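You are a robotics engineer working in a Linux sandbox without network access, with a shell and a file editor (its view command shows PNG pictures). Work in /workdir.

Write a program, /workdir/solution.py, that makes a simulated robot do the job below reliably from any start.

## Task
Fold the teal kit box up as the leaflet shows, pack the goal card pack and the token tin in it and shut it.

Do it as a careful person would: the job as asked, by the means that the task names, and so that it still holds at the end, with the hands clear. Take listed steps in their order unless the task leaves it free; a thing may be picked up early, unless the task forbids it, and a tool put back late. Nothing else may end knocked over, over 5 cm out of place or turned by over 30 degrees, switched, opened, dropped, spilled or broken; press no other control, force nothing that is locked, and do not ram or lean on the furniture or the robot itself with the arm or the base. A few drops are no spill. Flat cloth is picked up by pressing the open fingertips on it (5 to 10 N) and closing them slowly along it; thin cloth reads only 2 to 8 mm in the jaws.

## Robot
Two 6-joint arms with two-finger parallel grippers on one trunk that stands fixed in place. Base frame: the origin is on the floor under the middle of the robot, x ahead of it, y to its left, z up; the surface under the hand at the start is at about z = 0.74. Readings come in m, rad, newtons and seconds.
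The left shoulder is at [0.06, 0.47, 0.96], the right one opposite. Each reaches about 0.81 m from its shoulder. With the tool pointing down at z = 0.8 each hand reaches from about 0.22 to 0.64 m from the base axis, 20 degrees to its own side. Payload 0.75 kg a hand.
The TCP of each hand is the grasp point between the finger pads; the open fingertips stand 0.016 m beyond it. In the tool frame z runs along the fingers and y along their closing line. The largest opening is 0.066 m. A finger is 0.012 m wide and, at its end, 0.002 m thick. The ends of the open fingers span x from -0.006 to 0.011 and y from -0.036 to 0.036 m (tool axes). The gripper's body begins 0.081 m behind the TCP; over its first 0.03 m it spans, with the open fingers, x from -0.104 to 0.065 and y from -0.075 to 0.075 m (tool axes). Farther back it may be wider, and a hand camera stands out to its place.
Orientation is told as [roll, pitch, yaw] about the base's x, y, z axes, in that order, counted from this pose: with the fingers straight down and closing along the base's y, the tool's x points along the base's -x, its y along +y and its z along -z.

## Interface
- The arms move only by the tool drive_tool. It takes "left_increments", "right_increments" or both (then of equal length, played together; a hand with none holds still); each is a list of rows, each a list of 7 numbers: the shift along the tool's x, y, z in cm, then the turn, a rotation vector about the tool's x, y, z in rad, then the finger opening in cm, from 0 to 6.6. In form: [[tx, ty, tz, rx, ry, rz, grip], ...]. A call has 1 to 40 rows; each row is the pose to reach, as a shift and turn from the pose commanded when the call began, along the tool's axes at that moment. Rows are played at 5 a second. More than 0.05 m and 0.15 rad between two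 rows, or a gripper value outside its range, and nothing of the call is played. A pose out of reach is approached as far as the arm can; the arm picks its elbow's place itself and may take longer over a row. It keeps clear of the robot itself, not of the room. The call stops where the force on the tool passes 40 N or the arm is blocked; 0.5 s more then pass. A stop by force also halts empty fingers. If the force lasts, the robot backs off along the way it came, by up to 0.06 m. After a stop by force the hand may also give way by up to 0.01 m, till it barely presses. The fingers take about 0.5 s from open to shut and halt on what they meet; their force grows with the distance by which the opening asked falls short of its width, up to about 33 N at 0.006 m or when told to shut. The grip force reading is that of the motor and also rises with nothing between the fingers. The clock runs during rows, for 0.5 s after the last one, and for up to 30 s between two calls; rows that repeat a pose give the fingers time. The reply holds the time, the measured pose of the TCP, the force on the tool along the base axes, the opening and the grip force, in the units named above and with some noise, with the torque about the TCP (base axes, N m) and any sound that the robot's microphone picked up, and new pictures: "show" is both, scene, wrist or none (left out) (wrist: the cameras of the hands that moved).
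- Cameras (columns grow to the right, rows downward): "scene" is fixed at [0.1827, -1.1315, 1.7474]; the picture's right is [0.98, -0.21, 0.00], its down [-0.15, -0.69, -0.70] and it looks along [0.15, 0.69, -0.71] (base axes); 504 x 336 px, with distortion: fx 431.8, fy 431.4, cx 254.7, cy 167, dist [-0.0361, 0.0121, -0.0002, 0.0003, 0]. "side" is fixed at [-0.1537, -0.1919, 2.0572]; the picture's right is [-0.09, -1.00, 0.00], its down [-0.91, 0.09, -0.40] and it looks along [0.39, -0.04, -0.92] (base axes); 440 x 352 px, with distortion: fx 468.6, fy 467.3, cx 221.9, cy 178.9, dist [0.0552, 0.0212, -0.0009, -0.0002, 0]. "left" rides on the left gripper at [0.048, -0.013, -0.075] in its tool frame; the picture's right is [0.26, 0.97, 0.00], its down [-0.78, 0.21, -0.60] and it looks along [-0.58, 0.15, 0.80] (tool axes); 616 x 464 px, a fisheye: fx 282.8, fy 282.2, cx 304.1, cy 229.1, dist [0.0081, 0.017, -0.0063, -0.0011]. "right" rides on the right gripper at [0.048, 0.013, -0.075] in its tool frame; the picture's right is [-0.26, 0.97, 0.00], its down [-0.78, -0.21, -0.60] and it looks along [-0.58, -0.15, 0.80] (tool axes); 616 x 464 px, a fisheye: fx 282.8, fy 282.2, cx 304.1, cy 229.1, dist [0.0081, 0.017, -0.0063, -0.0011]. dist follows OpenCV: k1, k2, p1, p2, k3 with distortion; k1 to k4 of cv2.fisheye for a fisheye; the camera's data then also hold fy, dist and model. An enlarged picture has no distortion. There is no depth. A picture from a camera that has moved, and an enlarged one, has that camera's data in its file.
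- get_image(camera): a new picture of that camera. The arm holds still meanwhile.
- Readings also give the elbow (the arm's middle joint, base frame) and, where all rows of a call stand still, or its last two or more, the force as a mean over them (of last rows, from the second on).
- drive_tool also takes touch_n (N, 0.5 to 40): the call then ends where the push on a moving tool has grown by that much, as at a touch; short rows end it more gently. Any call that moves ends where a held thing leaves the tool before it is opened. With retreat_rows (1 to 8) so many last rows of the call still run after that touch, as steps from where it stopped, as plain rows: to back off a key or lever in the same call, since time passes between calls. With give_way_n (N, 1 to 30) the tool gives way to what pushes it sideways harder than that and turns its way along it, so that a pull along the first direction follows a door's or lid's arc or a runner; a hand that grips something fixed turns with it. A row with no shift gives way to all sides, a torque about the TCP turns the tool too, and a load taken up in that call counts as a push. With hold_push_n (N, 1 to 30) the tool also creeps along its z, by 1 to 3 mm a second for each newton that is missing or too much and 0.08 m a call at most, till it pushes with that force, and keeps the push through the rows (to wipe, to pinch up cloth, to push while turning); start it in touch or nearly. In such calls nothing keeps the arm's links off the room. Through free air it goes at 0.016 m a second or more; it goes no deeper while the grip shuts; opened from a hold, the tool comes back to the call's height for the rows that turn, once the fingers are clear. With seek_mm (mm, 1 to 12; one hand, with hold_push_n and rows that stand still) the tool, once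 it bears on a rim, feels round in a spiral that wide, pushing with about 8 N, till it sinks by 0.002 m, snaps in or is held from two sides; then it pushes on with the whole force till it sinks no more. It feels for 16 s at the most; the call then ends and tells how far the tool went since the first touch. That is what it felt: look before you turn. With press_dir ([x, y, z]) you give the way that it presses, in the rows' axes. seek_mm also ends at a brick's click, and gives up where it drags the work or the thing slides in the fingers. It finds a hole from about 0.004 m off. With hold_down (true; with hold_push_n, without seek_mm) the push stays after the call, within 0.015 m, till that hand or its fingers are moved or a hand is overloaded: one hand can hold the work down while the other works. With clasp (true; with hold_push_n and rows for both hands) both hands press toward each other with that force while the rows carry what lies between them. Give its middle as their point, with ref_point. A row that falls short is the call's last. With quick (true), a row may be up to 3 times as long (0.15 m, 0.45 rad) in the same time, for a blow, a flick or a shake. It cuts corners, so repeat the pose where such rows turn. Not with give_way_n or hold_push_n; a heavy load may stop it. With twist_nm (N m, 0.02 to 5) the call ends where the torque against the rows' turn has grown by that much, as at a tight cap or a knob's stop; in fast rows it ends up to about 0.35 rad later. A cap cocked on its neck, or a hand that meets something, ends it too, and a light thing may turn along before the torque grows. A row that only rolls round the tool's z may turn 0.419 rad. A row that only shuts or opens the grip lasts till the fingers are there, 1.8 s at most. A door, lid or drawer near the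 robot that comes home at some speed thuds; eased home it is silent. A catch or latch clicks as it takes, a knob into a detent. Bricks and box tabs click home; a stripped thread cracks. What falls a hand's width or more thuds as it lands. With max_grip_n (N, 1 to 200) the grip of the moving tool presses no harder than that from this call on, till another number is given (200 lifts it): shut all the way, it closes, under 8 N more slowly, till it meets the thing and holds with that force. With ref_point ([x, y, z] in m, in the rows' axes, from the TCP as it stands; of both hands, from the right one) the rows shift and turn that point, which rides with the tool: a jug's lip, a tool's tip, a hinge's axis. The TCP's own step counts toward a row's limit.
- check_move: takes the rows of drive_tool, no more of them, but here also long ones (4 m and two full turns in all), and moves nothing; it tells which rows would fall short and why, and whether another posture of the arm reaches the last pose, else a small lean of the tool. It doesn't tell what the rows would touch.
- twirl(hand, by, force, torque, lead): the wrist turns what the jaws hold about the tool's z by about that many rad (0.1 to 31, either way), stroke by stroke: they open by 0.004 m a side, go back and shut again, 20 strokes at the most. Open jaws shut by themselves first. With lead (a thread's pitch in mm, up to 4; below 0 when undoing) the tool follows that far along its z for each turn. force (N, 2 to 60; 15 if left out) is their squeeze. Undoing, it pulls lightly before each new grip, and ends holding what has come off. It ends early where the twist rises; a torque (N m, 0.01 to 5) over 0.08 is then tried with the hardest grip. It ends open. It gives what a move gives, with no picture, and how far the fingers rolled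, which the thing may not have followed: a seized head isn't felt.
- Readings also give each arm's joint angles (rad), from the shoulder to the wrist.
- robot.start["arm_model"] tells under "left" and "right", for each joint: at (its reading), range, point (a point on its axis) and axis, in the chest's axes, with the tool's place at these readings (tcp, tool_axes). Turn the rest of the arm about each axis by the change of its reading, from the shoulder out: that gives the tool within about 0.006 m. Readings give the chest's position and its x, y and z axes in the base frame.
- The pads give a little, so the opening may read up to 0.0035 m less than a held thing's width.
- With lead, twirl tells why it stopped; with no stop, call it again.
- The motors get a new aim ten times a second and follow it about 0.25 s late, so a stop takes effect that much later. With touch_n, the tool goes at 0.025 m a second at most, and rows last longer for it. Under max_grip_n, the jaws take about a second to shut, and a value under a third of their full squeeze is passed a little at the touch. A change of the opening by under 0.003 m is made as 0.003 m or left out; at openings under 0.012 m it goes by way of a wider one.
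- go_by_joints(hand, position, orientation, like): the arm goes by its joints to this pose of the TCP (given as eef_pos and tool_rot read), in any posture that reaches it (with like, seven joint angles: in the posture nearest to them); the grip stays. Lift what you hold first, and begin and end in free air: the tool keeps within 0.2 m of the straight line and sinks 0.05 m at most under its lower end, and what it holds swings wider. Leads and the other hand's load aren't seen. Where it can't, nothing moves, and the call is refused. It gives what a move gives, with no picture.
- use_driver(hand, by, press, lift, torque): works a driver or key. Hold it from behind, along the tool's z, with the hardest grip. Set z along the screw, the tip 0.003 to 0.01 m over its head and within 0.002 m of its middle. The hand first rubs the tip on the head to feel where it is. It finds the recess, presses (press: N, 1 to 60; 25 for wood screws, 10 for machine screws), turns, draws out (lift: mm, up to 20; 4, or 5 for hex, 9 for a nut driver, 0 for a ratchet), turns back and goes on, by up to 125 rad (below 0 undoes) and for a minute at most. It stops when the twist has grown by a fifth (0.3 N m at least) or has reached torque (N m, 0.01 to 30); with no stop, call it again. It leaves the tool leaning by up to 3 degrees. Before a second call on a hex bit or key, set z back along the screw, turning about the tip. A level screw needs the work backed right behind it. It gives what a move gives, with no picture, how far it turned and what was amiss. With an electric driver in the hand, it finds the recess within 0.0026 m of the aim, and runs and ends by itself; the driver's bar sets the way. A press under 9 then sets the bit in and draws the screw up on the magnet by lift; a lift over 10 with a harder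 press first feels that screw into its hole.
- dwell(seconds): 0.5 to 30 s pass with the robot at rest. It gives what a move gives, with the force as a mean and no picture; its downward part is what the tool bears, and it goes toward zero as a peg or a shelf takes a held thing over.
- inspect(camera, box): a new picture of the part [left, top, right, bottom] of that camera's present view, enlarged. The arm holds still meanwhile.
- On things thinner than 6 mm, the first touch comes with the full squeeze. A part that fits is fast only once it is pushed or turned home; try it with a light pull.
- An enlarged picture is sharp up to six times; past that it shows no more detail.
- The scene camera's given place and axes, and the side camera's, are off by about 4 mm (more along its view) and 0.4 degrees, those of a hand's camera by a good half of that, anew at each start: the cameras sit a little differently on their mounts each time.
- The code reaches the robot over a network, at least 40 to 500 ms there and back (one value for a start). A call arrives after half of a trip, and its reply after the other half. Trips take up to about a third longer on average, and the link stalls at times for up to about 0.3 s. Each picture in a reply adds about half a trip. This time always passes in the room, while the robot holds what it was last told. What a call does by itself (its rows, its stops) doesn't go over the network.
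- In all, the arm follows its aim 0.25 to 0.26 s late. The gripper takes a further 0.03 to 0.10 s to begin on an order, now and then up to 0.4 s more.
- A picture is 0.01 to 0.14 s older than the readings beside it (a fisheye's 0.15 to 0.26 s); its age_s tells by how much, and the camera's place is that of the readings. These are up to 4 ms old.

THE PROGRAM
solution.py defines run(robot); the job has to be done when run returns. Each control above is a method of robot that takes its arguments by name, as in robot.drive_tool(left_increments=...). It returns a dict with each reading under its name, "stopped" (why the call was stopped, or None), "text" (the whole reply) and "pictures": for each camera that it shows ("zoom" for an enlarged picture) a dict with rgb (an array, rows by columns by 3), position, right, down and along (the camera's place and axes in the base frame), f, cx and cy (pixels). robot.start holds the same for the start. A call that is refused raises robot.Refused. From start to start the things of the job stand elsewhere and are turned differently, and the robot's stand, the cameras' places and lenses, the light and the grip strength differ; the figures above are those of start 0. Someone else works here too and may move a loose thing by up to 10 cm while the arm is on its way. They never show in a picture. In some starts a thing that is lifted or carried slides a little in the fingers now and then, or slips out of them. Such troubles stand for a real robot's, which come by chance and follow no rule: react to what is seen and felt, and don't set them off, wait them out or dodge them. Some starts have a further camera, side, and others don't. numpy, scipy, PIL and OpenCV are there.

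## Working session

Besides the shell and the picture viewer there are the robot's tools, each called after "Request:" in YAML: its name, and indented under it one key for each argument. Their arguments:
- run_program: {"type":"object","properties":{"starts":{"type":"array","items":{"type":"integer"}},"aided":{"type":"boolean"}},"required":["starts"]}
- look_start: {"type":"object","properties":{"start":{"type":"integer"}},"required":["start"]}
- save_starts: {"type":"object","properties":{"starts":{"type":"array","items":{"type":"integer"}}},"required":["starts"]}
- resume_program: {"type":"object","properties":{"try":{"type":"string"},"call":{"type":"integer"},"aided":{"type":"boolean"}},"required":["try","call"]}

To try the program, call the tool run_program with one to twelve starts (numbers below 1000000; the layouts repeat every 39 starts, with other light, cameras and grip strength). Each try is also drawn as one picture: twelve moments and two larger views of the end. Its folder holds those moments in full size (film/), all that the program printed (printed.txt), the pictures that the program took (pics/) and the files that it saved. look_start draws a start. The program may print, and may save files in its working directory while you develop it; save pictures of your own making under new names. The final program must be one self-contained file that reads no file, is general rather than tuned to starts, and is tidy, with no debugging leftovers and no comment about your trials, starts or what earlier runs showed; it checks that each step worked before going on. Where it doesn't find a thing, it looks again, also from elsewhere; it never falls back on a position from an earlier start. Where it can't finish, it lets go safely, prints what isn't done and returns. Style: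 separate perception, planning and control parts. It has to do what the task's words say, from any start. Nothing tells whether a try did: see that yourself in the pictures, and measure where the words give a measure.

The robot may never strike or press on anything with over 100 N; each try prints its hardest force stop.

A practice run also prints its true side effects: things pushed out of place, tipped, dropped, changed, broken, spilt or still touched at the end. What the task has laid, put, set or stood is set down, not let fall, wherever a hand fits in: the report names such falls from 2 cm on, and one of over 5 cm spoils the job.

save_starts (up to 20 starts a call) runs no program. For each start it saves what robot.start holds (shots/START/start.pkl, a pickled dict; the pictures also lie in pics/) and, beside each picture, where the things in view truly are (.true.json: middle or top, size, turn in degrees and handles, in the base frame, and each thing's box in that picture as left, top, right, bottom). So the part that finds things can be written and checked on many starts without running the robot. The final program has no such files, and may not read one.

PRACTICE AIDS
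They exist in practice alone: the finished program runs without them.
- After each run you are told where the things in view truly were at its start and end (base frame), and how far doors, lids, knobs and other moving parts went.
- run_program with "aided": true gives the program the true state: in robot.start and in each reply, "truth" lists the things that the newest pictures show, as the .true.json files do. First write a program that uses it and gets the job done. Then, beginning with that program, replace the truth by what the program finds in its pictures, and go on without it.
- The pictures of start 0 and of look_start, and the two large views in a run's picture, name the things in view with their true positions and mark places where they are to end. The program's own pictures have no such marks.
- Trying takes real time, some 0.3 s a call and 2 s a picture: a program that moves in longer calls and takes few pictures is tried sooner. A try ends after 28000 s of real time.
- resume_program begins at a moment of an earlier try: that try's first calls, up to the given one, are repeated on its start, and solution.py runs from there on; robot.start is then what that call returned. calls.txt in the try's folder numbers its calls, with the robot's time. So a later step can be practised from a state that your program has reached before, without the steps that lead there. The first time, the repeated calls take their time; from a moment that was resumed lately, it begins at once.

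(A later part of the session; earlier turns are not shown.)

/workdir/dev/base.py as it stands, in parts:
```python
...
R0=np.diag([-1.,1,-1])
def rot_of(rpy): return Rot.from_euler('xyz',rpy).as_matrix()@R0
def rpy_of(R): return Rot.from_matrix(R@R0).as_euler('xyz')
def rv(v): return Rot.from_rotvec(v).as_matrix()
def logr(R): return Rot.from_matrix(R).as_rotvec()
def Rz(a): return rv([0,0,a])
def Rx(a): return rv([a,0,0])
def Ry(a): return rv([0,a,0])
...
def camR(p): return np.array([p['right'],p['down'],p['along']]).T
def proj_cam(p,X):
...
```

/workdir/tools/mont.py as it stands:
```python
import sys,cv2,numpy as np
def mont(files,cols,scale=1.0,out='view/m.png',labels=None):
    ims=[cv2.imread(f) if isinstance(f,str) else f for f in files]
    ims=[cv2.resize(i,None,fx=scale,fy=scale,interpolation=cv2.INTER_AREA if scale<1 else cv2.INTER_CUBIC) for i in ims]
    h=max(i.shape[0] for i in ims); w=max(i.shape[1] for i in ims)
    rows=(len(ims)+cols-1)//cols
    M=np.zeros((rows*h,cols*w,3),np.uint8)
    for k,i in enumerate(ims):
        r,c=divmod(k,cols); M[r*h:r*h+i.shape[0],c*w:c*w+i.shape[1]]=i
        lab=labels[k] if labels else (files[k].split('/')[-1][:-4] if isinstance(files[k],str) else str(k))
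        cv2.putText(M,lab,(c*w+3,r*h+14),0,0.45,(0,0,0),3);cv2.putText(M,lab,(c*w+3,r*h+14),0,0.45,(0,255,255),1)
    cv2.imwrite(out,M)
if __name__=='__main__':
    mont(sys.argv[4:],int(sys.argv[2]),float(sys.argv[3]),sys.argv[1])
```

```bash
cd /workdir; cat $(ls -d runs/* | tail -1)/printed.txt
```

```text
/workdir/runs/003_start0
['Refused', 'start']
dict_keys(['stopped', 'text', 't', 'left_eef_pos', 'left_tool_rot', 'left_force', 'left_ft_torque', 'left_width', 'left_finger_force', 'left_joint angles', 'left_elbow', 'right_eef_pos', 'right_tool_rot', 'right_force', 'right_ft_torque', 'right_width', 'right_finger_force', 'right_joint angles', 'right_elbow', 'chest position', 'chest axes', 'truth', 'pictures', 'arm_model'])
[{'name': 'teal kit box', 'centre': [0.326, -0.105, 0.741], 'size': [0.168, 0.143, 0.003], 'yaw': -3.0, 'tilt': 0, 'foot_top_z': [0.74, 0.743]}, {'name': 'goal card pack', 'centre': [0.554, -0.119, 0.749], 'size': [0.056, 0.086, 0.019], 'yaw': -78.0, 'tilt': 0, 'foot_top_z': [0.74, 0.759]}, {'name':
{'stopped': None, 'text': 'left hand would fall short: row 3, 4 (row 3: joint 2 at its end (1 is at the shoulder); short by 0.327 m and 0.0 rad; no clear posture reaches the last pose from here)', 'left hand would fall short': 'row 3, 4 (row 3: joint 2 at its end (1 is at the shoulder); short by 0.327 m and 0.0 rad; no clear posture reaches the last pose from here)', 'truth': [{'name': 'teal kit box', 'centre': [0.326, -0.105, 0.741], 'size': [0.168, 0.143, 0.003], 'yaw': -3.0, 'tilt': 0, 'foot_top_z': [0.74, 0.743]}, {'name': 'goal card pack', 'centre': [0.554, -0.119, 0.749], 'size': [0.056, 0.086, 0.019], 'yaw': -78.0, 'tilt': 0, 'foot_top_z': [0.74, 0.759]}, {'name': 'teal kit box inside', 'top': [0.326, -0.103, 0.743], 'size': [0.141, 0.106], 'yaw':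 -3.0}, {'name': 'token tin', 'centre': [0.527, 0.025, 0.749], 'size': [0.054, 0.054, 0.019], 'yaw': -111.0, 'tilt': 0, 'foot_top_z': [0.74, 0.759]}, {'name': 'teal kit box inner wall', 'centre': [0.319, -0.247, 0.741], 'handles': [[0.318, -0.26, 0.741]], 'moves': 'turns', 'axis': [-1.0, 0.05, 0.0], 'pivot': [0.32, -0.226, 0.741], 'now': 0.0, 'shut_open': [90.0, 0.0]}, {'name': 'teal kit box wall top', 'centre': [0.32, -0.223, 0.741], 'moves': 'turns', 'axis': [-1.0, 0.05, 0.0], 'pivot': [0.32, -0.219, 0.741], 'now': -0.0, 'shut_open': [90.0, 0.0]}, {'name': 'teal kit box front wall', 'centre': [0.321, -0.198, 0.741], 'moves': 'turns', 'axis': [-1.0, 0.05, 0.0], 'pivot': [0.322, -0.176, 0.741], 'now': -0.0, 'shut_open': [90.0, 0.0]}, {'name': 'teal kit box right front ear', 'centre': [0.426, -0.206, 0.741], 'handles': [[0.421, -0.226, 0.741]], 'moves': 'turns', 'axis': [-1.0, 0.05, 0.0], 'pivot': [0.429, -0.179, 0.741], 'now': -0.0, 'shut_open': [90.0, 0.0]}, {'name': 'teal kit box lid', 'centre': [0.336, 0.076, 0.741], 'moves': 'turns', 'axis': [1.0, -0.05, 0.0], 'pivot': [0.332, 0.009, 0.741], 'now': 0.0, 'shut_open': [90.0, 0.0]}, {'name': 'teal kit box back wall', 'centre': [0.331, -0.012, 0.741], 'moves': 'turns', 'axis': [1.0, -0.05, 0.0], 'pivot': [0.33, -0.033, 0.741], 'now': -0.0, 'shut_open': [90.0, 0.0]}, {'name': 'teal kit box left front ear', 'centre': [0.216, -0.194, 0.741], 'handles': [[0.224, -0.216, 0.741]], 'moves': 'turns', 'axis': [-1.0, 0.05, 0.0], 'pivot': [0.216, -0.167, 0.741], 'now': -0.0, 'shut_open': [90.0, 0.0]}, {'name': 'teal kit box right lid wing', 'centre': [0.432, 0.074, 0.741], 'handles': [[0.443, 0.083, 0.741]], 'moves': 'turns', 'axis': [-0.05, -1.0, 0.0], 'pivot': [0.415, 0.072, 0.741], 'now': 0.0, 'shut_open': [90.0, 0.0]}, {'name':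 'box leaflet', 'centre': [0.529, -0.475, 0.873], 'size': [0.42, 0.193, 0.265], 'yaw': -90.0, 'tilt': 0, 'foot_top_z': [0.74, 1.005]}, {'name': 'teal kit box right back ear', 'centre': [0.436, -0.018, 0.741], 'handles': [[0.433, 0.0, 0.741]], 'moves': 'turns', 'axis': [1.0, -0.05, 0.0], 'pivot': [0.436, -0.043, 0.741], 'now': 0.0, 'shut_open': [90.0, 0.0]}, {'name': 'teal kit box lid flap', 'centre': [0.34, 0.159, 0.741], 'handles': [[0.341, 0.169, 0.741]], 'moves': 'turns', 'axis': [1.0, -0.05, 0.0], 'pivot': [0.339, 0.142, 0.741], 'now': 0.0, 'shut_open': [90.0, 0.0]}, {'name': 'teal kit box left lid wing', 'centre': [0.241, 0.084, 0.741], 'handles': [[0.23, 0.094, 0.741]], 'moves': 'turns', 'axis': [0.05, 1.0, 0.0], 'pivot': [0.257, 0.08, 0.741], 'now': 0.0, 'shut_open': [90.0, 0.0]}], 'pictures': {}}
t: 0.9
left_eef_pos: [0.3491, 0.0468, 1.0218]
left_tool_rot: [0.012, 0.008, -0.005]
left_force: [0.8, -2.7, 0.4]
left_ft_torque: [0.07, 0.0, -0.02]
left_width: 0.066
left_finger_force: 0.0
left_joint angles: [0.97, 0.606, 0.0, 0.803, 0.0, 1.751, 0.965]
left_elbow: [0.184, 0.289, 1.173]
right_eef_pos: [0.3306, -0.2982, 0.9928]
right_tool_rot: [-0.01, 0.016, 0.002]
right_force: [5.8, 3.9, 0.2]
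right_ft_torque: [0.09, -0.18, -0.02]
right_width: 0.066
right_finger_force: 0.0
right_joint angles: [0.565, -0.087, 0.0, 1.899, 0.0, 1.349, 0.562]
right_elbow: [0.0879, -0.4521, 1.2641]
chest position: [-0.0, 0.0001, 0.96]
chest axes: [[1.0, 0.0, 0.0], [0.0, 1.0, 0.0], [0.0, 0.0, 1.0]]
   2.0 [0.3785, 0.0052, 0.8911] [0.023, 0.016, -0.004] F [-8.3, 10.9, -0.3] w 0.066 None
   3.4 [0.3386, 0.0047, 0.8773] [0.039, 0.023, -0.005] F [8.0, -13.6, -0.7] w 0.066 None
   4.8 [0.3379, 0.0422, 0.881] [0.035, 0.023, -0.002] F [7.0, -11.0, -0.5] w 0.066 None
   6.1 [0.3765, 0.0432, 0.8921] [0.012, 0.009, 0.003] F [-7.1, 9.0, -1.8] w 0.066 None
   7.5 [0.3781, 0.0032, 0.8912] [0.014, 0.009, -0.002] F [-8.4, 11.9, -0.9] w 0.066 None
   8.8 [0.3795, 0.0014, 0.8554] [0.009, 0.005, 0.0] F [1.6, -1.5, 2.7] w 0.066 None
   10.2 [0.3773, 0.0041, 0.8789] [0.032, 0.023, 0.0] F [-2.3, 2.3, -3.6] w 0.066 None
   11.6 [0.3386, 0.0025, 0.8782] [0.037, 0.021, -0.002] F [8.0, -13.2, -1.3] w 0.066 None
   12.9 [0.3366, 0.0438, 0.8802] [0.033, 0.021, 0.002] F [6.8, -11.4, -0.8] w 0.066 None
   14.3 [0.3764, 0.0424, 0.8915] [0.012, 0.009, 0.004] F [-6.7, 8.1, -0.9] w 0.066 None
   15.7 [0.3787, 0.0038, 0.8913] [0.014, 0.011, -0.002] F [-8.0, 12.1, -1.9] w 0.066 None
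   17.0 [0.3799, 0.0023, 0.8555] [0.008, 0.005, 0.0] F [1.6, -1.8, 3.5] w 0.066 None
   18.4 [0.378, 0.0046, 0.8796] [0.031, 0.021, 0.0] F [-2.4, 3.3, -3.0] w 0.066 None
   19.1 [0.378, 0.0045, 0.88] [0.031, 0.021, 0.0] F [-3.0, 3.6, -3.1] w 0.066 None
   19.9 [0.3781, 0.0045, 0.8802] [0.03, 0.021, 0.0] F [-1.6, 2.3, -2.5] w 0.066 None
   20.7 [0.3781, 0.0044, 0.8805] [0.03, 0.021, 0.0] F [-1.1, 2.5, -3.1] w 0.066 None
   21.4 [0.3781, 0.0043, 0.8807] [0.03, 0.021, 0.0] F [-1.9, 2.4, -2.2] w 0.066 None
   22.2 [0.3782, 0.0041, 0.8811] [0.03, 0.021, 0.0] F [0.0, 2.3, -2.8] w 0.066 None
   22.9 [0.3774, 0.0042, 0.8799] [0.032, 0.021, 0.0] F [9.7, -14.0, -0.2] w 0.066 None
   23.7 [0.3745, 0.0044, 0.8763] [0.037, 0.025, 0.0] F [11.2, -15.0, -0.1] w 0.066 None
   24.5 [0.3725, 0.0043, 0.8768] [0.035, 0.024, 0.0] F [9.6, -14.8, -0.5] w 0.066 None
   25.2 [0.3709, 0.0044, 0.8772] [0.035, 0.024, 0.0] F [9.0, -12.4, -1.0] w 0.066 None
   26.0 [0.3688, 0.0037, 0.877] [0.037, 0.025, 0.0] F [10.2, -14.8, -0.4] w 0.066 None
   26.7 [0.3669, 0.0044, 0.877] [0.037, 0.025, 0.0] F [10.4, -15.9, 0.0] w 0.066 None
   27.5 [0.365, 0.0042, 0.8773] [0.037, 0.025, 0.002] F [9.5, -14.9, -0.3] w 0.066 None
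   28.3 [0.3631, 0.0035, 0.8774] [0.037, 0.025, 0.0] F [9.3, -14.6, -0.8] w 0.066 None
   29.0 [0.363, 0.0035, 0.8776] [0.037, 0.025, 0.0] F [5.3, -8.1, -1.7] w 0.066 None
   29.8 [0.3642, 0.0035, 0.8791] [0.033, 0.021, 0.002] F [-1.6, 2.1, -3.6] w 0.066 None
   30.6 [0.3671, 0.0035, 0.8827] [0.028, 0.019, 0.002] F [-3.7, 5.4, -2.4] w 0.066 None
   31.3 [0.3691, 0.0019, 0.8885] [0.019, 0.012, 0.0] F [-6.8, 8.3, -2.0] w 0.066 None
   32.1 [0.3721, 0.0017, 0.8927] [0.012, 0.009, 0.0] F [-7.1, 11.1, -1.9] w 0.066 None
   32.8 [0.3727, 0.0015, 0.8921] [0.012, 0.009, 0.0] F [-8.3, 12.1, -1.1] w 0.066 None
   33.6 [0.3756, 0.0012, 0.8913] [0.014, 0.01, 0.0] F [-7.9, 11.8, -1.7] w 0.066 None
   34.4 [0.3768, 0.0018, 0.8917] [0.014, 0.01, 0.0] F [-7.5, 12.8, -2.7] w 0.066 None
t: 36.1
left_eef_pos: [0.3779, 0.0015, 0.891]
left_tool_rot: [0.016, 0.01, 0.0]
left_force: [0.7, -2.2, 1.7]
left_mean force: [-2.17, 3.01, 0.5]
left_ft_torque: [0.22, 0.06, -0.01]
left_width: 0.0
left_finger_force: 25.7
left_joint angles: [0.974, 0.887, 0.0, 0.726, 0.0, 1.548, 0.974]
left_elbow: [0.2121, 0.2461, 1.103]
right_eef_pos: [0.3286, -0.3002, 0.9937]
right_tool_rot: [-0.01, 0.016, 0.002]
right_force: [1.7, 1.5, -0.3]
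right_mean force: [1.66, 1.06, -0.58]
right_ft_torque: [0.01, -0.02, -0.03]
right_width: 0.066
right_finger_force: 0.0
right_joint angles: [0.564, -0.096, 0.0, 1.906, 0.0, 1.353, 0.562]
right_elbow: [0.086, -0.454, 1.264]
left joints allow a turn about the tool's z of: [4.014, -2.094]
chest position: [-0.0, 0.0001, 0.96]
chest axes: [[1.0, 0.0, 0.0], [0.0, 1.0, 0.0], [0.0, 0.0, 1.0]]
t: 37.1
left_eef_pos: [0.3771, 0.003, 0.8877]
left_tool_rot: [0.023, 0.014, 0.0]
left_force: [-5.4, 7.3, -2.1]
left_ft_torque: [-0.14, -0.13, -0.01]
left_width: 0.0
left_finger_force: 25.9
left_joint angles: [0.974, 0.887, 0.0, 0.737, 0.0, 1.543, 0.974]
left_elbow: [0.2121, 0.2461, 1.103]
right_eef_pos: [0.3287, -0.3001, 0.9937]
right_tool_rot: [-0.01, 0.016, 0.002]
right_force: [2.9, 0.9, 0.6]
right_ft_torque: [-0.1, 0.15, 0.0]
right_width: 0.066
right_finger_force: 0.1
right_joint angles: [0.564, -0.096, 0.0, 1.906, 0.0, 1.351, 0.562]
right_elbow: [0.086, -0.454, 1.264]
left joints allow a turn about the tool's z of: [4.014, -2.094]
chest position: [-0.0, 0.0001, 0.96]
chest axes: [[1.0, 0.0, 0.0], [0.0, 1.0, 0.0], [0.0, 0.0, 1.0]]
stopped in row 2 (left hand): the force on the tool changed by as much as was asked; the commanded pose now lies on the row's line, as far along as the tool got
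   38.7 [0.377, 0.003, 0.8897] [0.023, 0.016, 0.0] F [-6.6, 8.9, -2.0] w 0.0 None
   39.5 [0.377, 0.003, 0.8897] [0.023, 0.014, 0.0] F [-4.0, 7.1, 0.4] w 0.0 None
   40.3 [0.378, 0.0017, 0.8895] [0.016, 0.01, 0.0] F [2.7, -3.4, 3.5] w 0.0 None
   41.1 [0.378, 0.0018, 0.8868] [0.016, 0.01, 0.0] F [2.3, -4.0, 2.7] w 0.0 None
   41.8 [0.3782, 0.0014, 0.8847] [0.014, 0.009, 0.0] F [2.4, -3.3, 2.7] w 0.0 None
   42.6 [0.3781, 0.0015, 0.8819] [0.014, 0.009, 0.0] F [1.4, -2.5, 2.5] w 0.0 None
   43.4 [0.3784, 0.0014, 0.8806] [0.012, 0.009, 0.0] F [-0.8, 1.2, 2.6] w 0.0 None
   44.1 [0.3784, 0.0014, 0.8804] [0.014, 0.009, 0.0] F [-3.5, 3.6, 1.2] w 0.0 None
   44.9 [0.3776, 0.0023, 0.8803] [0.017, 0.012, 0.0] F [-7.5, 10.0, -1.7] w 0.0 None
   45.6 [0.3777, 0.0024, 0.8829] [0.019, 0.012, 0.0] F [-7.9, 10.6, -2.2] w 0.0 None
   46.6 [0.3776, 0.0019, 0.8861] [0.019, 0.012, 0.0] F [-7.7, 10.5, -0.9] w 0.0 None
   47.4 [0.3776, 0.0022, 0.8884] [0.021, 0.014, 0.0] F [-7.1, 9.2, -1.3] w 0.0 None
   48.2 [0.3777, 0.0021, 0.8915] [0.019, 0.012, 0.0] F [-7.2, 10.8, -1.9] w 0.0 None
   48.9 [0.378, 0.0018, 0.896] [0.019, 0.012, 0.0] F [-8.2, 10.7, -2.4] w 0.0 None
   49.7 [0.3776, 0.0022, 0.8976] [0.021, 0.014, 0.0] F [-6.3, 10.3, -1.8] w 0.0 None
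   50.4 [0.3779, 0.0016, 0.9016] [0.019, 0.012, 0.0] F [-8.2, 9.9, -1.3] w 0.0 None
   51.4 [0.3777, 0.002, 0.9033] [0.021, 0.014, 0.0] F [-8.2, 10.1, -2.4] w 0.0 None
t: 56.0
left_eef_pos: [0.3783, 0.0021, 0.8434]
left_tool_rot: [0.014, 0.009, 0.002]
left_force: [-0.8, 2.4, 2.7]
left_mean force: [0.6, -1.19, 2.31]
left_still pressing with: 8
left_ft_torque: [0.2, 0.08, -0.02]
left_width: 0.0
left_finger_force: 26.2
left_joint angles: [0.974, 0.915, 0.0, 0.831, 0.0, 1.412, 0.974]
left_elbow: [0.214, 0.2431, 1.0961]
right_eef_pos: [0.3282, -0.3004, 0.9936]
right_tool_rot: [-0.01, 0.016, 0.002]
right_force: [0.1, -0.9, -0.9]
right_mean force: [-0.82, -0.36, -0.95]
right_ft_torque: [0.07, -0.14, 0.01]
right_width: 0.066
right_finger_force: 0.0
right_joint angles: [0.564, -0.098, 0.0, 1.908, 0.0, 1.351, 0.562]
right_elbow: [0.085, -0.4541, 1.264]
left joints allow a turn about the tool's z of: [4.014, -2.094]
chest position: [-0.0, 0.0001, 0.96]
chest axes: [[1.0, 0.0, 0.0], [0.0, 1.0, 0.0], [0.0, 0.0, 1.0]]
dict_keys(['stopped', 'text', 'taken', 'truth', 'pictures'])
```

View /workdir/view/m.png

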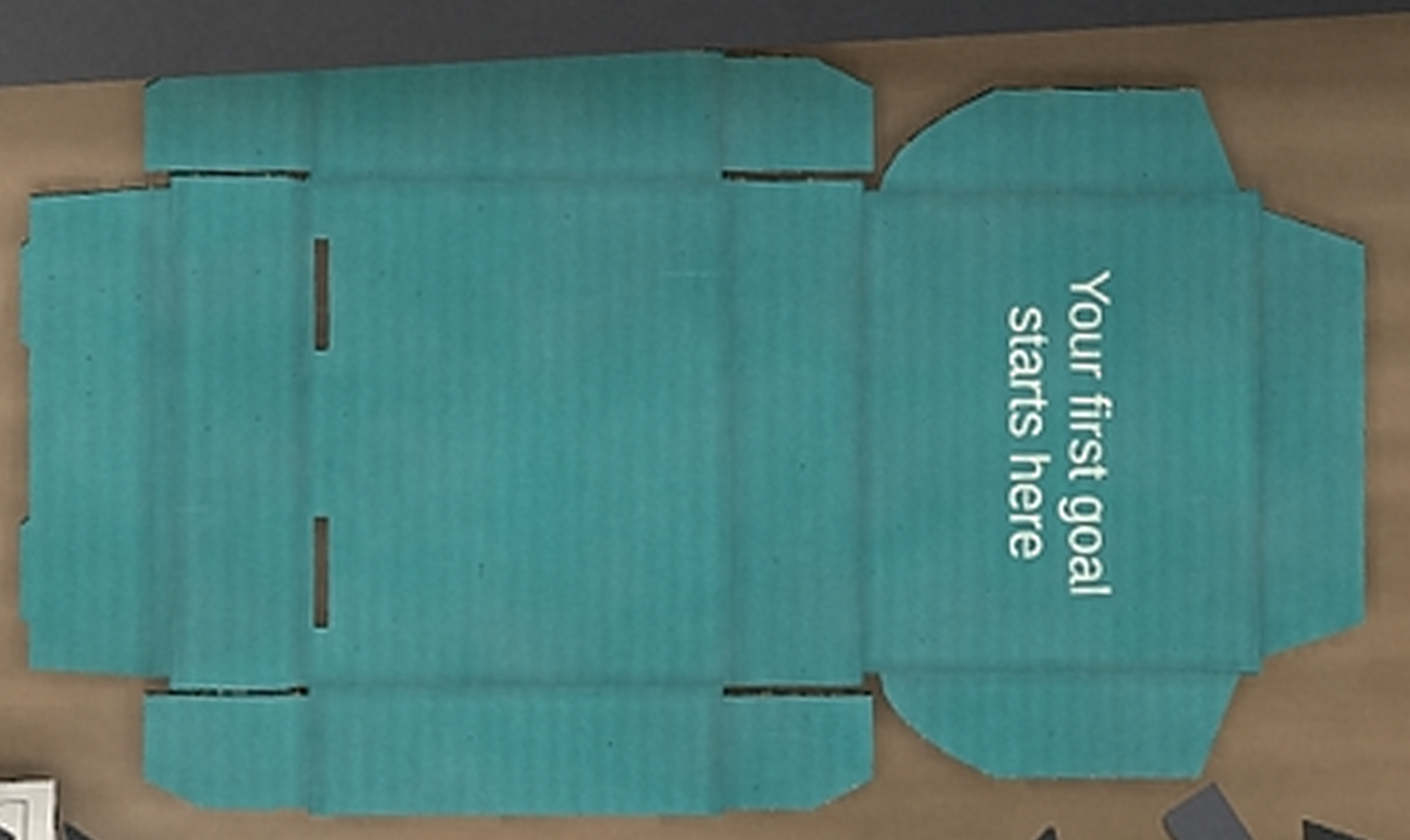

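```bash
cd /workdir; ls runs/003_start0/pics/*.png | tr '\n' ' '; python3 tools/mont.py view/m2.png 2 1.0 $(ls runs/003_start0/pics/*.png | tail -4)
```

```text
runs/003_start0/pics/000_left.png runs/003_start0/pics/000_right.png runs/003_start0/pics/000_scene.png runs/003_start0/pics/000_side.png runs/003_start0/pics/043_left.png runs/003_start0/pics/043_scene.png runs/003_start0/pics/044_left.png runs/003_start0/pics/044_scene.png runs/003_start0/pics/066_zoom.png runs/003_start0/pics/067_zoom.png runs/003_start0/pics/068_right.png runs/003_start0/pics/069_left.png 
```

View /workdir/view/m2.png

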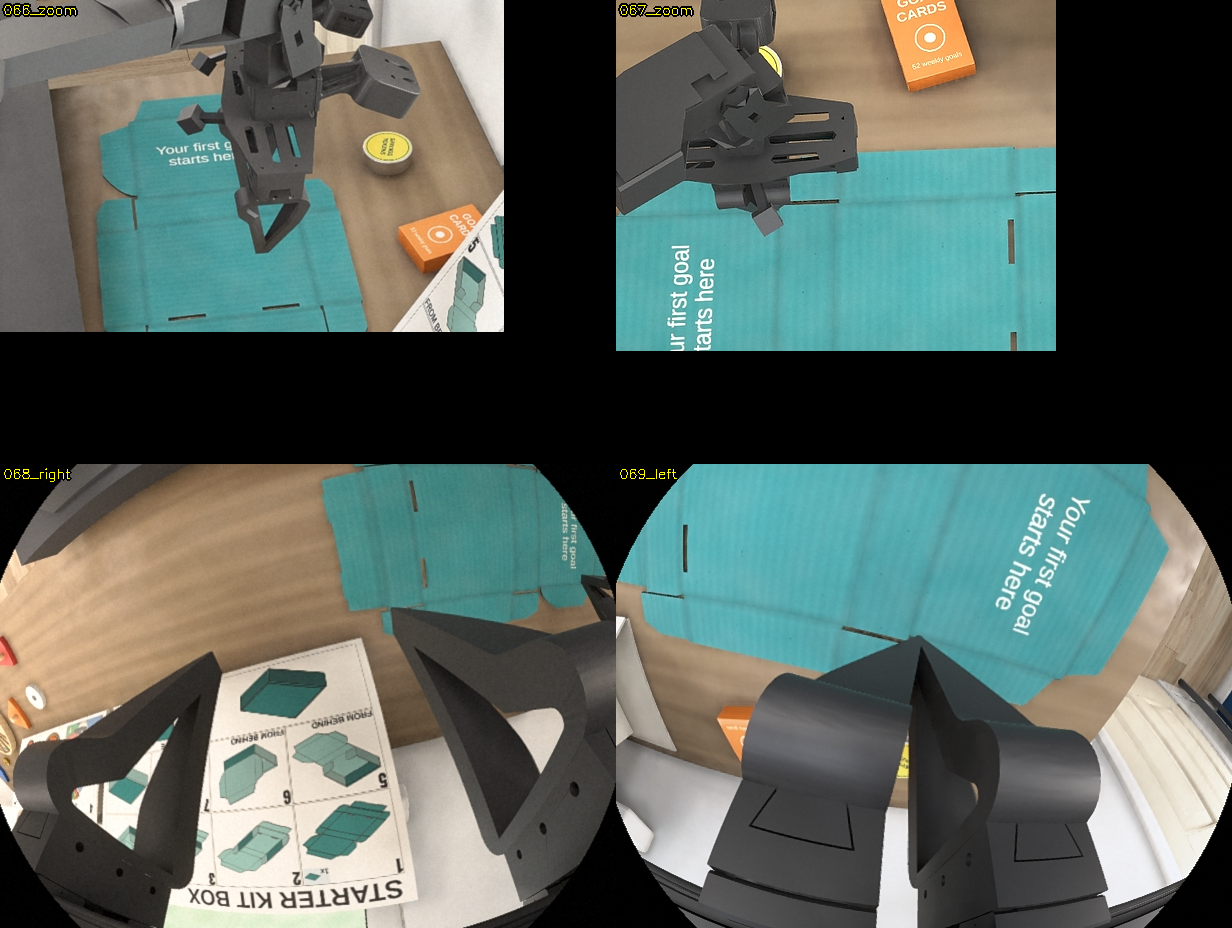

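```bash
cd /workdir; cat > dev/arm0.py <<'E'
from base import *
JI=[0,1,3,4,5,6]
class Kin:
    def __init__(s,m,chest):
        s.at=np.array(m['at'])[JI]; s.pt=np.array(m['point'])[JI]+chest; s.ax=np.array(m['axis'])[JI]
        s.ax/=np.linalg.norm(s.ax,axis=1,keepdims=True)
        s.rng=np.array(m['range'])[JI]; s.tcp=np.array(m['tcp'])+chest
        U,_,V=np.linalg.svd(np.array(m['tool_axes']).T); s.R=U@V
    def fk(s,q,jac=False):
        R=np.eye(3); t=np.zeros(3); A=[];P=[]
        for i in range(6):
            a=s.ax[i]; A.append(R@a); P.append(R@s.pt[i]+t)
            K=np.array([[0,-a[2],a[1]],[a[2],0,-a[0]],[-a[1],a[0],0]]); d=q[i]-s.at[i]
            Q=np.eye(3)+np.sin(d)*K+(1-np.cos(d))*K@K
            t=t+R@(s.pt[i]-Q@s.pt[i]); R=R@Q
        p=R@s.tcp+t; Rt=R@s.R
        if not jac: return p,Rt
        A=np.array(A);P=np.array(P)
        return p,Rt,np.vstack([np.cross(A,p-P).T,A.T]),P
    def ik(s,p,R,q):
        q=np.array(q,float)
        for _ in range(40):
            a,B,J,_=s.fk(q,True); e=np.r_[p-a,logr(R@B.T)]
            if np.abs(e).max()<1e-6: break
            d=np.linalg.solve(J.T@J+1e-6*np.eye(6),J.T@e); q+=d*min(1,0.5/np.abs(d).max())
        return q
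class Bot:
    def __init__(s,robot):
        s.r=robot; st=robot.start; s.log=[]
        s.kin={h:Kin(st['arm_model'][h],np.array([0,0,0.96])) for h in('left','right')}
        s.cmd={}; s.grip={h:0.066 for h in s.kin}; s.last=st
    def q(s,h): return np.array(s.last[h+'_joint angles'])[JI]
    def pose(s,h): return np.array(s.last[h+'_eef_pos']),rot_of(s.last[h+'_tool_rot'])
    def rec(s,r,tag):
        s.last=r; s.log.append(dict(tag=tag,cmd={h:(c[0].copy(),c[1].copy()) for h,c in s.cmd.items()},r={k:v for k,v in r.items() if k!='pictures'}))
    def joints(s,h,p,R):
        r=s.r.go_by_joints(hand=h,position=list(map(float,p)),orientation=rpy_of(R).tolist()); s.cmd[h]=(np.array(p,float),R); s.rec(r,'j'); return r
    def rows(s,paths,**kw):
        a={}
        for h,path in paths.items():
            p0,Rc=s.cmd[h]
            a[h+'_increments']=[[*map(float,Rc.T@(p-p0)*100),*map(float,logr(Rc.T@R)),float(g*100)] for p,R,g in path]
        r=s.r.drive_tool(**a,**kw)
        for h,path in paths.items(): s.cmd[h]=(np.array(path[-1][0]),path[-1][1]); s.grip[h]=path[-1][2]
        s.rec(r,'d'); return r
    def line(s,h,p,R,g=None,v=0.02,w=0.08,n=None):
        p0,Rc=s.cmd[h]; d=logr(Rc.T@R); g=s.grip[h] if g is None else g
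        n=n or int(max(1,np.ceil(max(np.linalg.norm(p-p0)/v,np.linalg.norm(d)/w))))
        return [(p0+(p-p0)*(i/n),Rc@rv(d*i/n),g) for i in range(1,n+1)]
    def save(s): pickle.dump((s.r.start['arm_model'],s.log),open('log.pkl','wb'))
E
cat > solution.py <<'E'
import sys,os; sys.path.insert(0,'/workdir/dev')
from arm0 import *
def run(robot):
    b=Bot(robot); rng=np.random.default_rng(0)
    T={t['name']:t for t in robot.start['truth']}; c=np.array(T['teal kit box']['centre'])
    home={'left':np.array([0.33,0.3,1.0]),'right':np.array([0.28,-0.40,1.08])}
    for h in home: b.joints(h,home[h],R0)
    for h,sg in (('left',1),('right',-1)):
        for k in range(16):
            p=c+np.array([rng.uniform(-0.02,0.12),rng.uniform(-0.02,0.1)*(1 if h=='left' else 0.3),rng.uniform(0.09,0.17)])
            R=Rx(-sg*rng.uniform(-0.1,0.7))@Ry(rng.uniform(-0.4,0.2))@Rz(-sg*rng.uniform(-0.3,1.6))@R0
            r=b.rows({h:b.line(h,p,R,0.066 if k%2 else 0.03,v=0.03,w=0.1)})
            if r['stopped']: print(r['stopped'])
            r=robot.dwell(seconds=0.6); b.rec(r,'w')
            r=robot.get_image(camera=h); b.log[-1]['pic']={k:v for k,v in r['pictures'][h].items()}; b.log[-1]['h']=h
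            for j in range(3):
                d=rng.normal(size=3)*0.008
                b.rows({h:b.line(h,p+d,R@rv(rng.normal(size=3)*0.04),n=3)})
        b.rows({h:b.line(h,home[h],R0,v=0.03,w=0.1)})
    b.save()
E
```

```text
(no output)
```

Request:
run_program:
  starts: [0]
  aided: true

```text
start 0: the program ran to its end; ended at 237 s after 196 calls; force stops 0; side effects: none; picture: runs/004_start0/film.png
truly, at the start (base frame, m): teal kit box middle [0.326, -0.105, 0.741], turned -3.0 degrees; goal card pack middle [0.554, -0.119, 0.749], turned -78.0 degrees; teal kit box inside top [0.326, -0.103, 0.743], turned -3.0 degrees; token tin middle [0.527, 0.025, 0.749], turned -111.0 degrees; teal kit box inner wall middle [0.319, -0.247, 0.741], turned to 0.0 degrees (shut 90.0, open 0.0); teal kit box wall top middle [0.32, -0.223, 0.741], turned to -0.0 degrees (shut 90.0, open 0.0); teal kit box front wall middle [0.321, -0.198, 0.741], turned to -0.0 degrees (shut 90.0, open 0.0); teal kit box right front ear middle [0.426, -0.206, 0.741], turned to -0.0 degrees (shut 90.0, open 0.0); teal kit box lid middle [0.336, 0.076, 0.741], turned to 0.0 degrees (shut 90.0, open 0.0); teal kit box back wall middle [0.331, -0.012, 0.741], turned to -0.0 degrees (shut 90.0, open 0.0); teal kit box left front ear middle [0.216, -0.194, 0.741], turned to -0.0 degrees (shut 90.0, open 0.0); teal kit box right lid wing middle [0.432, 0.074, 0.741], turned to 0.0 degrees (shut 90.0, open 0.0); box leaflet middle [0.529, -0.475, 0.873], turned -90.0 degrees; teal kit box right back ear middle [0.436, -0.018, 0.741], turned to 0.0 degrees (shut 90.0, open 0.0); teal kit box lid flap middle [0.34, 0.159, 0.741], turned to 0.0 degrees (shut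 90.0, open 0.0); teal kit box left lid wing middle [0.241, 0.084, 0.741], turned to 0.0 degrees (shut 90.0, open 0.0)
truly, at the end (base frame, m): teal kit box middle [0.326, -0.105, 0.741], turned -3.0 degrees; goal card pack middle [0.554, -0.119, 0.749], turned -78.0 degrees; teal kit box inside top [0.326, -0.103, 0.743], turned -3.0 degrees; token tin middle [0.527, 0.025, 0.749], turned -111.0 degrees; box leaflet middle [0.529, -0.475, 0.873], turned -90.0 degrees; teal kit box inner wall middle [0.319, -0.247, 0.741], turned to 0.0 degrees (shut 90.0, open 0.0); teal kit box lid flap middle [0.34, 0.159, 0.741], turned to 0.0 degrees (shut 90.0, open 0.0); teal kit box wall top middle [0.32, -0.223, 0.741], turned to -0.0 degrees (shut 90.0, open 0.0); teal kit box front wall middle [0.321, -0.198, 0.741], turned to -0.0 degrees (shut 90.0, open 0.0); teal kit box left front ear middle [0.216, -0.194, 0.741], turned to -0.0 degrees (shut 90.0, open 0.0); teal kit box left lid wing middle [0.241, 0.084, 0.741], turned to 0.0 degrees (shut 90.0, open 0.0); teal kit box right front ear middle [0.426, -0.206, 0.741], turned to -0.0 degrees (shut 90.0, open 0.0); teal kit box lid middle [0.336, 0.076, 0.741], turned to 0.0 degrees (shut 90.0, open 0.0)
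truly, parts that move: teal kit box inner wall turns from 90 (shut) to 0 (open) degrees: 0 at the start, 0 to 0 on the way, 0 at the end; teal kit box wall top turns from 90 (shut) to 0 (open) degrees: -0 at the start, -0 to -0 on the way, -0 at the end; teal kit box front wall turns from 90 (shut) to 0 (open) degrees: -0 at the start, -0 to -0 on the way, -0 at the end; teal kit box right front ear turns from 90 (shut) to 0 (open) degrees: -0 at the start, -0 to -0 on the way, -0 at the end; teal kit box lid turns from 90 (shut) to 0 (open) degrees: 0 at the start, 0 to 0 on the way, 0 at the end; teal kit box back wall turns from 90 (shut) to 0 (open) degrees: -0 at the start, -0 to -0 on the way, -0 at the end; teal kit box left front ear turns from 90 (shut) to 0 (open) degrees: -0 at the start, -0 to -0 on the way, -0 at the end; teal kit box right lid wing turns from 90 (shut) to 0 (open) degrees: 0 at the start, 0 to 0 on the way, 0 at the end
```

```bash
cd /workdir; cat > /tmp/a.py <<'E'
import sys; sys.path.insert(0,'/workdir/dev')
from arm0 import *
np.set_printoptions(precision=3,suppress=True,linewidth=170)
am,log=pickle.load(open(sys.argv[1]+'/log.pkl','rb'))
print(set(l.split(':')[0] for e in log for l in e['r']['text'].split('\n')))
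for h in('left','right'):
    K=Kin(am[h],np.array([0,0,.96])); E=[];TAU=[];DQ=[];FE=[];Q=[];prev=None;tags=[]
    for e in log:
        if h not in e['cmd']: continue
        r=e['r']; q=np.array(r[h+'_joint angles'])[JI]; p,R,J,_=K.fk(q,True)
        qc=K.ik(*e['cmd'][h],q)
        if prev is not None and np.abs(qc-prev).max()>1e-4:
            E.append(q-qc); TAU.append(J.T@np.r_[r[h+'_force'],r[h+'_ft_torque']]); DQ.append(qc-prev); Q.append(q)
            FE.append(np.r_[(p-r[h+'_eef_pos'])*1000,logr(R@rot_of(r[h+'_tool_rot']).T)])
        prev=qc
    E,TAU,DQ,FE,Q=map(np.array,(E,TAU,DQ,FE,Q))
    print(h,len(E),'fk err',FE.mean(0),FE.std(0))
    for j in range(6):
        up=DQ[:,j]>0.03; dn=DQ[:,j]<-0.03
        A=np.c_[E[:,j],np.ones(len(E))]; c=np.linalg.lstsq(A,TAU[:,j],rcond=None)[0]
        print(j,'up %.4f+-%.4f dn %.4f+-%.4f'%(E[up,j].mean(),E[up,j].std(),E[dn,j].mean(),E[dn,j].std()),'tau up %.2f dn %.2f'%(TAU[up,j].mean(),TAU[dn,j].mean()),'kp',c,'res %.2f'%(TAU[:,j]-A@c).std())
E
python3 /tmp/a.py $(ls -d runs/* | tail -1)
```

```text
{'right_elbow', 'left_finger_force', 'left_elbow', 'left_eef_pos', 'left_joint angles', 'right_ft_torque', 'chest axes', 'left_force', 'right_finger_force', 'left hand out of reach, approached as far as the arm can', 'left_ft_torque', 'left_width', "left joints allow a turn about the tool's z of", 'chest position', 'right_tool_rot', 't', 'left_mean force', 'right_width', 'right_force', 'right_joint angles', 'left_tool_rot', 'right_mean force', 'right_eef_pos', "right joints allow a turn about the tool's z of"}
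left 68 fk err [-0.027  0.033  0.001 -0.    -0.     0.   ] [0.344 0.237 0.353 0.001 0.001 0.001]
0 up 0.0039+-0.0393 dn 0.0038+-0.0521 tau up -0.07 dn 0.04 kp [0.528 0.008] res 0.46
1 up -0.3028+-0.1355 dn -0.2579+-0.1093 tau up 0.25 dn 0.27 kp [0.443 0.42 ] res 0.75
2 up 0.3833+-0.1810 dn 0.4798+-0.2630 tau up -2.18 dn 1.25 kp [-1.29  0.1 ] res 2.25
3 up -0.1125+-0.1356 dn -0.1122+-0.0894 tau up -0.02 dn 0.01 kp [0.121 0.013] res 0.11
4 up -0.1519+-0.1463 dn -0.1168+-0.1231 tau up 0.15 dn -1.14 kp [ 1.396 -0.229] res 1.76
5 up 0.3456+-0.1254 dn 0.3425+-0.1301 tau up 0.01 dn 0.00 kp [ 0.069 -0.02 ] res 0.04
right 65 fk err [ 0.051 -0.067 -0.01  -0.     0.    -0.   ] [0.268 0.305 0.283 0.001 0.001 0.001]
0 up -0.0019+-0.0013 dn 0.0014+-0.0016 tau up -0.11 dn 0.13 kp [ 9.14  -0.045] res 0.49
1 up 0.0041+-0.0026 dn 0.0336+-0.0055 tau up 0.04 dn 0.43 kp [16.421  0.075] res 0.65
2 up 0.0016+-0.0059 dn 0.0163+-0.0042 tau up -1.79 dn 2.10 kp [202.058  -1.732] res 0.95
3 up -0.0065+-0.0036 dn 0.0023+-0.0030 tau up -0.02 dn 0.00 kp [ 6.137 -0.001] res 0.15
4 up -0.0043+-0.0040 dn 0.0035+-0.0054 tau up 0.70 dn -0.83 kp [-99.059  -0.173] res 1.17
5 up -0.0031+-0.0037 dn 0.0043+-0.0043 tau up 0.02 dn -0.02 kp [-2.694 -0.001] res 0.04
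```

```bash
cd /workdir; cat > dev/flatfit.py <<'E'
from base import *
from scipy.ndimage import map_coordinates
HALF=[(0,-162.0),(28,-162.0),(30,-164.7),(61,-164.7),(63,-162.0),(78.5,-162.0),(81.5,-121.4),(81.5,-114.7),(84,-114.7),(84,-72),(86.8,-69),(86.8,-123.5),(115,-123.5),(125,-107),(125,-69),(127.2,-68.2),(127.2,68.2),(125,69),(125,100),(115,117.5),(86.8,117.5),(86.8,69),(84,72),(84,114.7),(79.8,114.7),(79.8,120.5),(88,123),(98,131),(108,144),(114.5,158),(114.5,227),(79.8,240.5),(79.8,247.5),(74.5,247.5),(63,282),(0,282)]
OUT=np.array(HALF+[(-u,v) for u,v in HALF[-2:0:-1]])/1000
def samples(P,step=0.004):
    pts=[];nr=[];idx=[]
    for i in range(len(P)):
        a,b=P[i],P[(i+1)%len(P)]; L=np.linalg.norm(b-a)
        if L<0.008: continue
        m=(a+b)/2
        if 0.083<abs(m[0])<0.088 and 0.07<abs(m[1])<0.12: continue
        n=max(1,int(L/step))
        for t in (np.arange(n)+.5)/n:
            pts.append(a+(b-a)*t); d=(b-a)/L; nr.append([d[1],-d[0]]); idx.append(i)
    return np.array(pts),np.array(nr),np.array(idx)
def teal(rgb):
    f=cv2.GaussianBlur(rgb.astype(np.float32),(0,0),0.7); 
    return (0.5*(f[...,1]+f[...,2])-f[...,0])/(f.mean(-1)+12)
def fit(pic,c,yaw,show=None,ranges=(40,20,10,5,3,3)):
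    pts,nr,idx=samples(OUT); Rb=Rz(yaw)
    X=np.c_[pts,np.zeros(len(pts))]@Rb.T+[c[0],c[1],0.7427]; N=np.c_[nr,np.zeros(len(pts))]@Rb.T
    T=teal(pic['rgb']); H,W=T.shape; f=pic['rgb'].astype(np.float32)
    Lin=cv2.GaussianBlur(0.5*(f[...,1]+f[...,2])-f[...,0],(0,0),0.7)
    Rc=camR(pic); pc=pic['position'].copy()
    for rg in ranges:
        pr=lambda Y,x=np.zeros(6): proj_cam(pic,(Y-pc-x[:3])@(rv(x[3:])@Rc))
        uv=pr(X); t=pr(X+np.cross([0,0,1],N)*1e-3)-uv; n=np.c_[t[:,1],-t[:,0]]; n/=np.linalg.norm(n,axis=1,keepdims=True)
        n*=np.sign(((pr(X+N*1e-3)-uv)*n).sum(1))[:,None]
        s=np.arange(-rg-4,rg+4.01,0.5); Q=uv[:,None]+s[None,:,None]*n[:,None]
        smp=lambda I: map_coordinates(I,[Q[...,1],Q[...,0]],order=1,cval=np.nan)
        v=smp(T); l=smp(Lin)
        g=(l[:,7:-9]-l[:,9:-7]); ok=(v[:,:-16]>0.25)&(v[:,16:]<-0.12)
        g=np.where(ok,g,0); k=g.argmax(1); good=g.max(1)>3; k=np.clip(k,1,g.shape[1]-2); I=np.arange(len(k))
        den=g[I,k-1]-2*g[I,k]+g[I,k+1]; off=np.where(den<-1e-6,0.5*(g[I,k-1]-g[I,k+1])/np.minimum(den,-1e-6),0)
        d=s[8:-8][k]+0.5*np.clip(off,-1,1); tgt=uv+d[:,None]*n
        x=np.zeros(6)
        for it in range(6):
            res=lambda x: ((pr(X[good],x)-tgt[good])*n[good]).sum(1)
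            r=res(x); J=np.stack([(res(x+e*1e-5)-r)/1e-5 for e in np.eye(6)],1)
            w=1/(1+(r/max(0.7,rg/4))**2); P=np.diag([1/0.03**2]*3+[1/0.1**2]*3)*max(1,rg/3)**2
            Hs=J.T@(J*w[:,None])+P; x-=np.linalg.solve(Hs,J.T@(w*r)+P@x)
        pc=pc+x[:3]; Rc=rv(x[3:])@Rc
    if show is not None:
        im=pic['rgb'][...,::-1].copy(); 
        for a,o in zip(proj_cam(pic,(X-pc)@Rc),good): cv2.circle(im,tuple(int(round(z)) for z in a),1,(0,255,0) if o else (0,0,255),-1)
        show.append(im)
    pxmm=np.abs(((pr(X+N*1e-3)-pr(X))*n).sum(1))
    return pc,Rc,int(good.sum()),float(np.median(np.abs(r))),np.sqrt(np.diag(np.linalg.inv(Hs))),(idx[good],-r/pxmm[good])
E
cat > /tmp/b.py <<'E'
import sys; sys.path.insert(0,'/workdir/dev'); sys.path.insert(0,'/workdir/tools')
from arm0 import *; from flatfit import *; from mont import mont
np.set_printoptions(precision=1,suppress=True,linewidth=170)
am,log=pickle.load(open('runs/004_start0/log.pkl','rb')); show=[]; RES=[]
for e in log:
    if 'pic' not in e: continue
    h=e['h']; pic=e['pic']; r=e['r']
    pc,Rc,n,m,sd,res=fit(pic,[0.326,-0.105],-2.96*D,show); RES.append(res)
    p=np.array(r[h+'_eef_pos']); R=rot_of(r[h+'_tool_rot'])
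    dR=Rc@camR(pic).T; pt=pc+dR@(p-pic['position'])
    print(h[0],n,'%.2f'%m,'rpy',np.array(r[h+'_tool_rot'])/D,'dcam',(pc-pic['position'])*1000,'dtcp',(pt-p)*1000,'drot',logr(dR)/D,'tool',R.T@logr(dR)/D)
mont(show[::4],4,0.7,'view/m.png')
I=np.concatenate([a for a,b in RES]); E=np.concatenate([b for a,b in RES])
print({int(i):round(float(np.median(E[I==i])),1) for i in np.unique(I)})
E
python3 /tmp/b.py
```

```text
l 159 0.11 rpy [ -3.    6.2 -64.6] dcam [-0.1  2.7  2.4] dtcp [0.6 2.9 2.6] drot [ 0.3 -0.7 -0.5] tool [-0.8 -0.   0.5]
l 164 0.14 rpy [-24.1 -29.4 -30.7] dcam [-3.1  3.2 -3. ] dtcp [-3.2  2.6 -2.3] drot [ 0.5 -1.2 -1. ] tool [-0.4 -0.1  1.6]
l 174 0.13 rpy [-3.4  6.4 27.4] dcam [-4.6  0.1  1.6] dtcp [-2.9  0.5  2.4] drot [ 0.7 -0.9 -1. ] tool [-0.3 -1.1  1. ]
l 206 0.17 rpy [  2.9 -12.2 -74.5] dcam [-1.   2.8  1.3] dtcp [-0.9  2.7  1.5] drot [ 0.4 -1.1 -1.1] tool [-0.9  0.   1.3]
l 191 0.13 rpy [-29.4 -10.8  13.4] dcam [-5.1  1.  -1. ] dtcp [-4.1  0.6  0.1] drot [ 0.7 -1.  -1. ] tool [-0.3 -0.5  1.5]
l 197 0.10 rpy [-17.5 -17.3  12.8] dcam [-4.2  0.7 -0.4] dtcp [-3.   0.5  1. ] drot [ 0.8 -1.  -0.9] tool [-0.2 -0.8  1.3]
l 165 0.11 rpy [-10.8   7.4  31.8] dcam [-5.6 -0.6  0.9] dtcp [-3.8  0.3  1.8] drot [ 0.9 -1.1 -0.6] tool [-0.2 -1.3  0.8]
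l 156 0.13 rpy [ 15.9 -10.1 -62.4] dcam [-1.8  3.8  2.7] dtcp [-1.2  3.1  3.7] drot [ 0.3 -1.2 -1. ] tool [-1.  -0.6  1.1]
l 197 0.14 rpy [ -2.2   6.7 -72.6] dcam [1.9 2.6 2.6] dtcp [2.2 2.6 2.6] drot [ 0.2 -0.6 -1. ] tool [-0.8  0.1  0.9]
l 133 0.12 rpy [ 21.6  -1.6 -61.9] dcam [-2.2  1.5  2.8] dtcp [-1.3  1.   3.6] drot [ 0.6 -1.1 -1.1] tool [-1.2 -0.4  1. ]
l 183 0.15 rpy [-21.6  10.8  22.1] dcam [-4.8  0.8 -0. ] dtcp [-3.7  1.1  0.4] drot [ 0.8 -0.8 -1.1] tool [-0.6 -0.6  1.4]
l 206 0.20 rpy [-27.6   5.4  15.3] dcam [-6.5  0.9 -0.6] dtcp [-5.3  0.8  0.1] drot [ 0.6 -1.1 -1.2] tool [-0.4 -0.5  1.6]
l 187 0.17 rpy [-13.5  -3.4  20.7] dcam [-4.8  0.3  0.3] dtcp [-3.3  0.2  1.4] drot [ 0.7 -1.  -1. ] tool [-0.2 -0.9  1.3]
l 185 0.20 rpy [  4.2 -20.2 -64.1] dcam [-2.9  3.5  0.4] dtcp [-2.3  3.   1.4] drot [ 0.3 -1.6 -1. ] tool [-1.1 -0.5  1.4]
l 146 0.09 rpy [-18.6 -23.4  14.1] dcam [-5.4 -0.2 -0.6] dtcp [-4.5 -0.6  0.8] drot [ 1.  -1.  -0.9] tool [-0.2 -0.8  1.5]
l 184 0.13 rpy [ 5.2 -7.3 -9.7] dcam [-2.9  0.8  1.3] dtcp [-1.7  1.1  2.4] drot [ 0.7 -0.9 -0.5] tool [-0.8 -0.9  0.5]
r 111 0.13 rpy [35.5  4.   5. ] dcam [ 8.5 -1.3  1. ] dtcp [ 5.6 -1.1 -0.5] drot [ 0.6  2.7 -0.9] tool [-0.9  1.7  2.2]
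r 134 0.14 rpy [ 31.9 -11.4  17.4] dcam [ 6.8 -1.4  2.9] dtcp [ 4.8 -1.9  0.9] drot [ 0.4  2.6 -1. ] tool [-0.9  1.4  2.3]
r 159 0.13 rpy [  4.3 -23.2  71.9] dcam [ 3.7 -1.   0.2] dtcp [ 3.2 -1.7 -1. ] drot [ 0.1  2.4 -1.4] tool [-1.6  0.5  2.3]
r 145 0.14 rpy [-4.9 -0.5 71.7] dcam [ 3.2 -2.  -0.8] dtcp [ 2.6 -4.1 -2.2] drot [-0.6  1.6 -2.1] tool [-1.3  1.3  2. ]
r 122 0.18 rpy [ 2.  -6.7 49.3] dcam [ 4.4 -1.2 -1.2] dtcp [ 3.4 -3.2 -2.8] drot [-0.4  1.7 -1.9] tool [-0.8  1.3  2. ]
r 140 0.12 rpy [ 10.1 -35.7  61.1] dcam [5.1 0.1 0.6] dtcp [ 4.9 -0.1  0. ] drot [ 1.   2.5 -1. ] tool [-1.6 -0.   2.4]
r 163 0.18 rpy [ 1.7 -8.2 46.7] dcam [ 5.8 -2.1 -1.3] dtcp [ 4.6 -4.4 -3.3] drot [-0.6  1.9 -1.9] tool [-0.7  1.7  2. ]
r 96 0.10 rpy [-2.8 -4.1  1.3] dcam [ 6.5 -1.6 -0.5] dtcp [ 4.  -4.8 -1.5] drot [-0.9  1.4 -2.3] tool [1.1 1.6 2.1]
r 200 0.25 rpy [16.9 -0.4 33.6] dcam [5.  0.3 0.5] dtcp [ 3.2 -1.4 -1.1] drot [-0.6  2.1 -1.5] tool [-0.6  1.5  2.1]
r 174 0.18 rpy [11.   0.6  8. ] dcam [ 6.3 -0.4 -0.5] dtcp [ 4.  -3.1 -2.2] drot [-0.8  1.9 -1.9] tool [0.5 1.6 2.2]
r 143 0.16 rpy [ 7.2  1.9 31.8] dcam [ 7.  -1.9 -0.7] dtcp [ 4.9 -4.1 -2.3] drot [-0.7  2.  -1.7] tool [-0.5  1.8  2. ]
r 125 0.22 rpy [ 8.2 -9.5  7.8] dcam [ 7.5 -2.3 -1.5] dtcp [ 5.3 -5.  -3.7] drot [-0.4  2.  -2.1] tool [0.5 1.7 2.3]
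r 149 0.15 rpy [ 14.4 -17.5   2.4] dcam [ 7.5 -3.3 -1.9] dtcp [ 5.7 -5.9 -4.3] drot [-0.2  2.  -2. ] tool [0.7 1.5 2.3]
r 177 0.12 rpy [ 17.6 -10.3  60.7] dcam [ 4.8 -1.2  1. ] dtcp [ 3.2 -1.7  0.1] drot [-0.1  2.3 -1.2] tool [-1.8  0.7  1.8]
r 110 0.09 rpy [ 3.   3.9 12.8] dcam [ 8.4  1.2 -0.4] dtcp [ 5.3 -1.9 -2. ] drot [-1.1  2.2 -2. ] tool [0.5 2.3 2.2]
r 105 0.16 rpy [40.  -2.1 16.7] dcam [ 7.6 -1.6  3. ] dtcp [ 5.7 -1.3  2.2] drot [ 0.8  2.4 -0.9] tool [-1.4  1.   2.1]
{0: 0.1, 2: 0.2, 4: 0.0, 5: 0.0, 11: 0.5, 12: -0.2, 13: 0.1, 15: -0.1, 17: 0.1, 18: -0.2, 19: 0.3, 25: 0.3, 26: 0.6, 27: -0.1, 28: -0.4, 29: 0.1, 30: 0.0, 33: 0.1, 34: 0.0, 35: -0.0, 36: 0.2, 39: -0.1, 40: 0.1, 41: -0.6, 42: -0.2, 43: 0.5, 44: 0.6, 50: 0.2, 51: -0.4, 52: -0.0, 54: -0.1, 56: 0.0, 57: -0.3, 58: 0.1, 64: -0.2, 65: -0.1, 67: 0.1, 69: 0.0}
```

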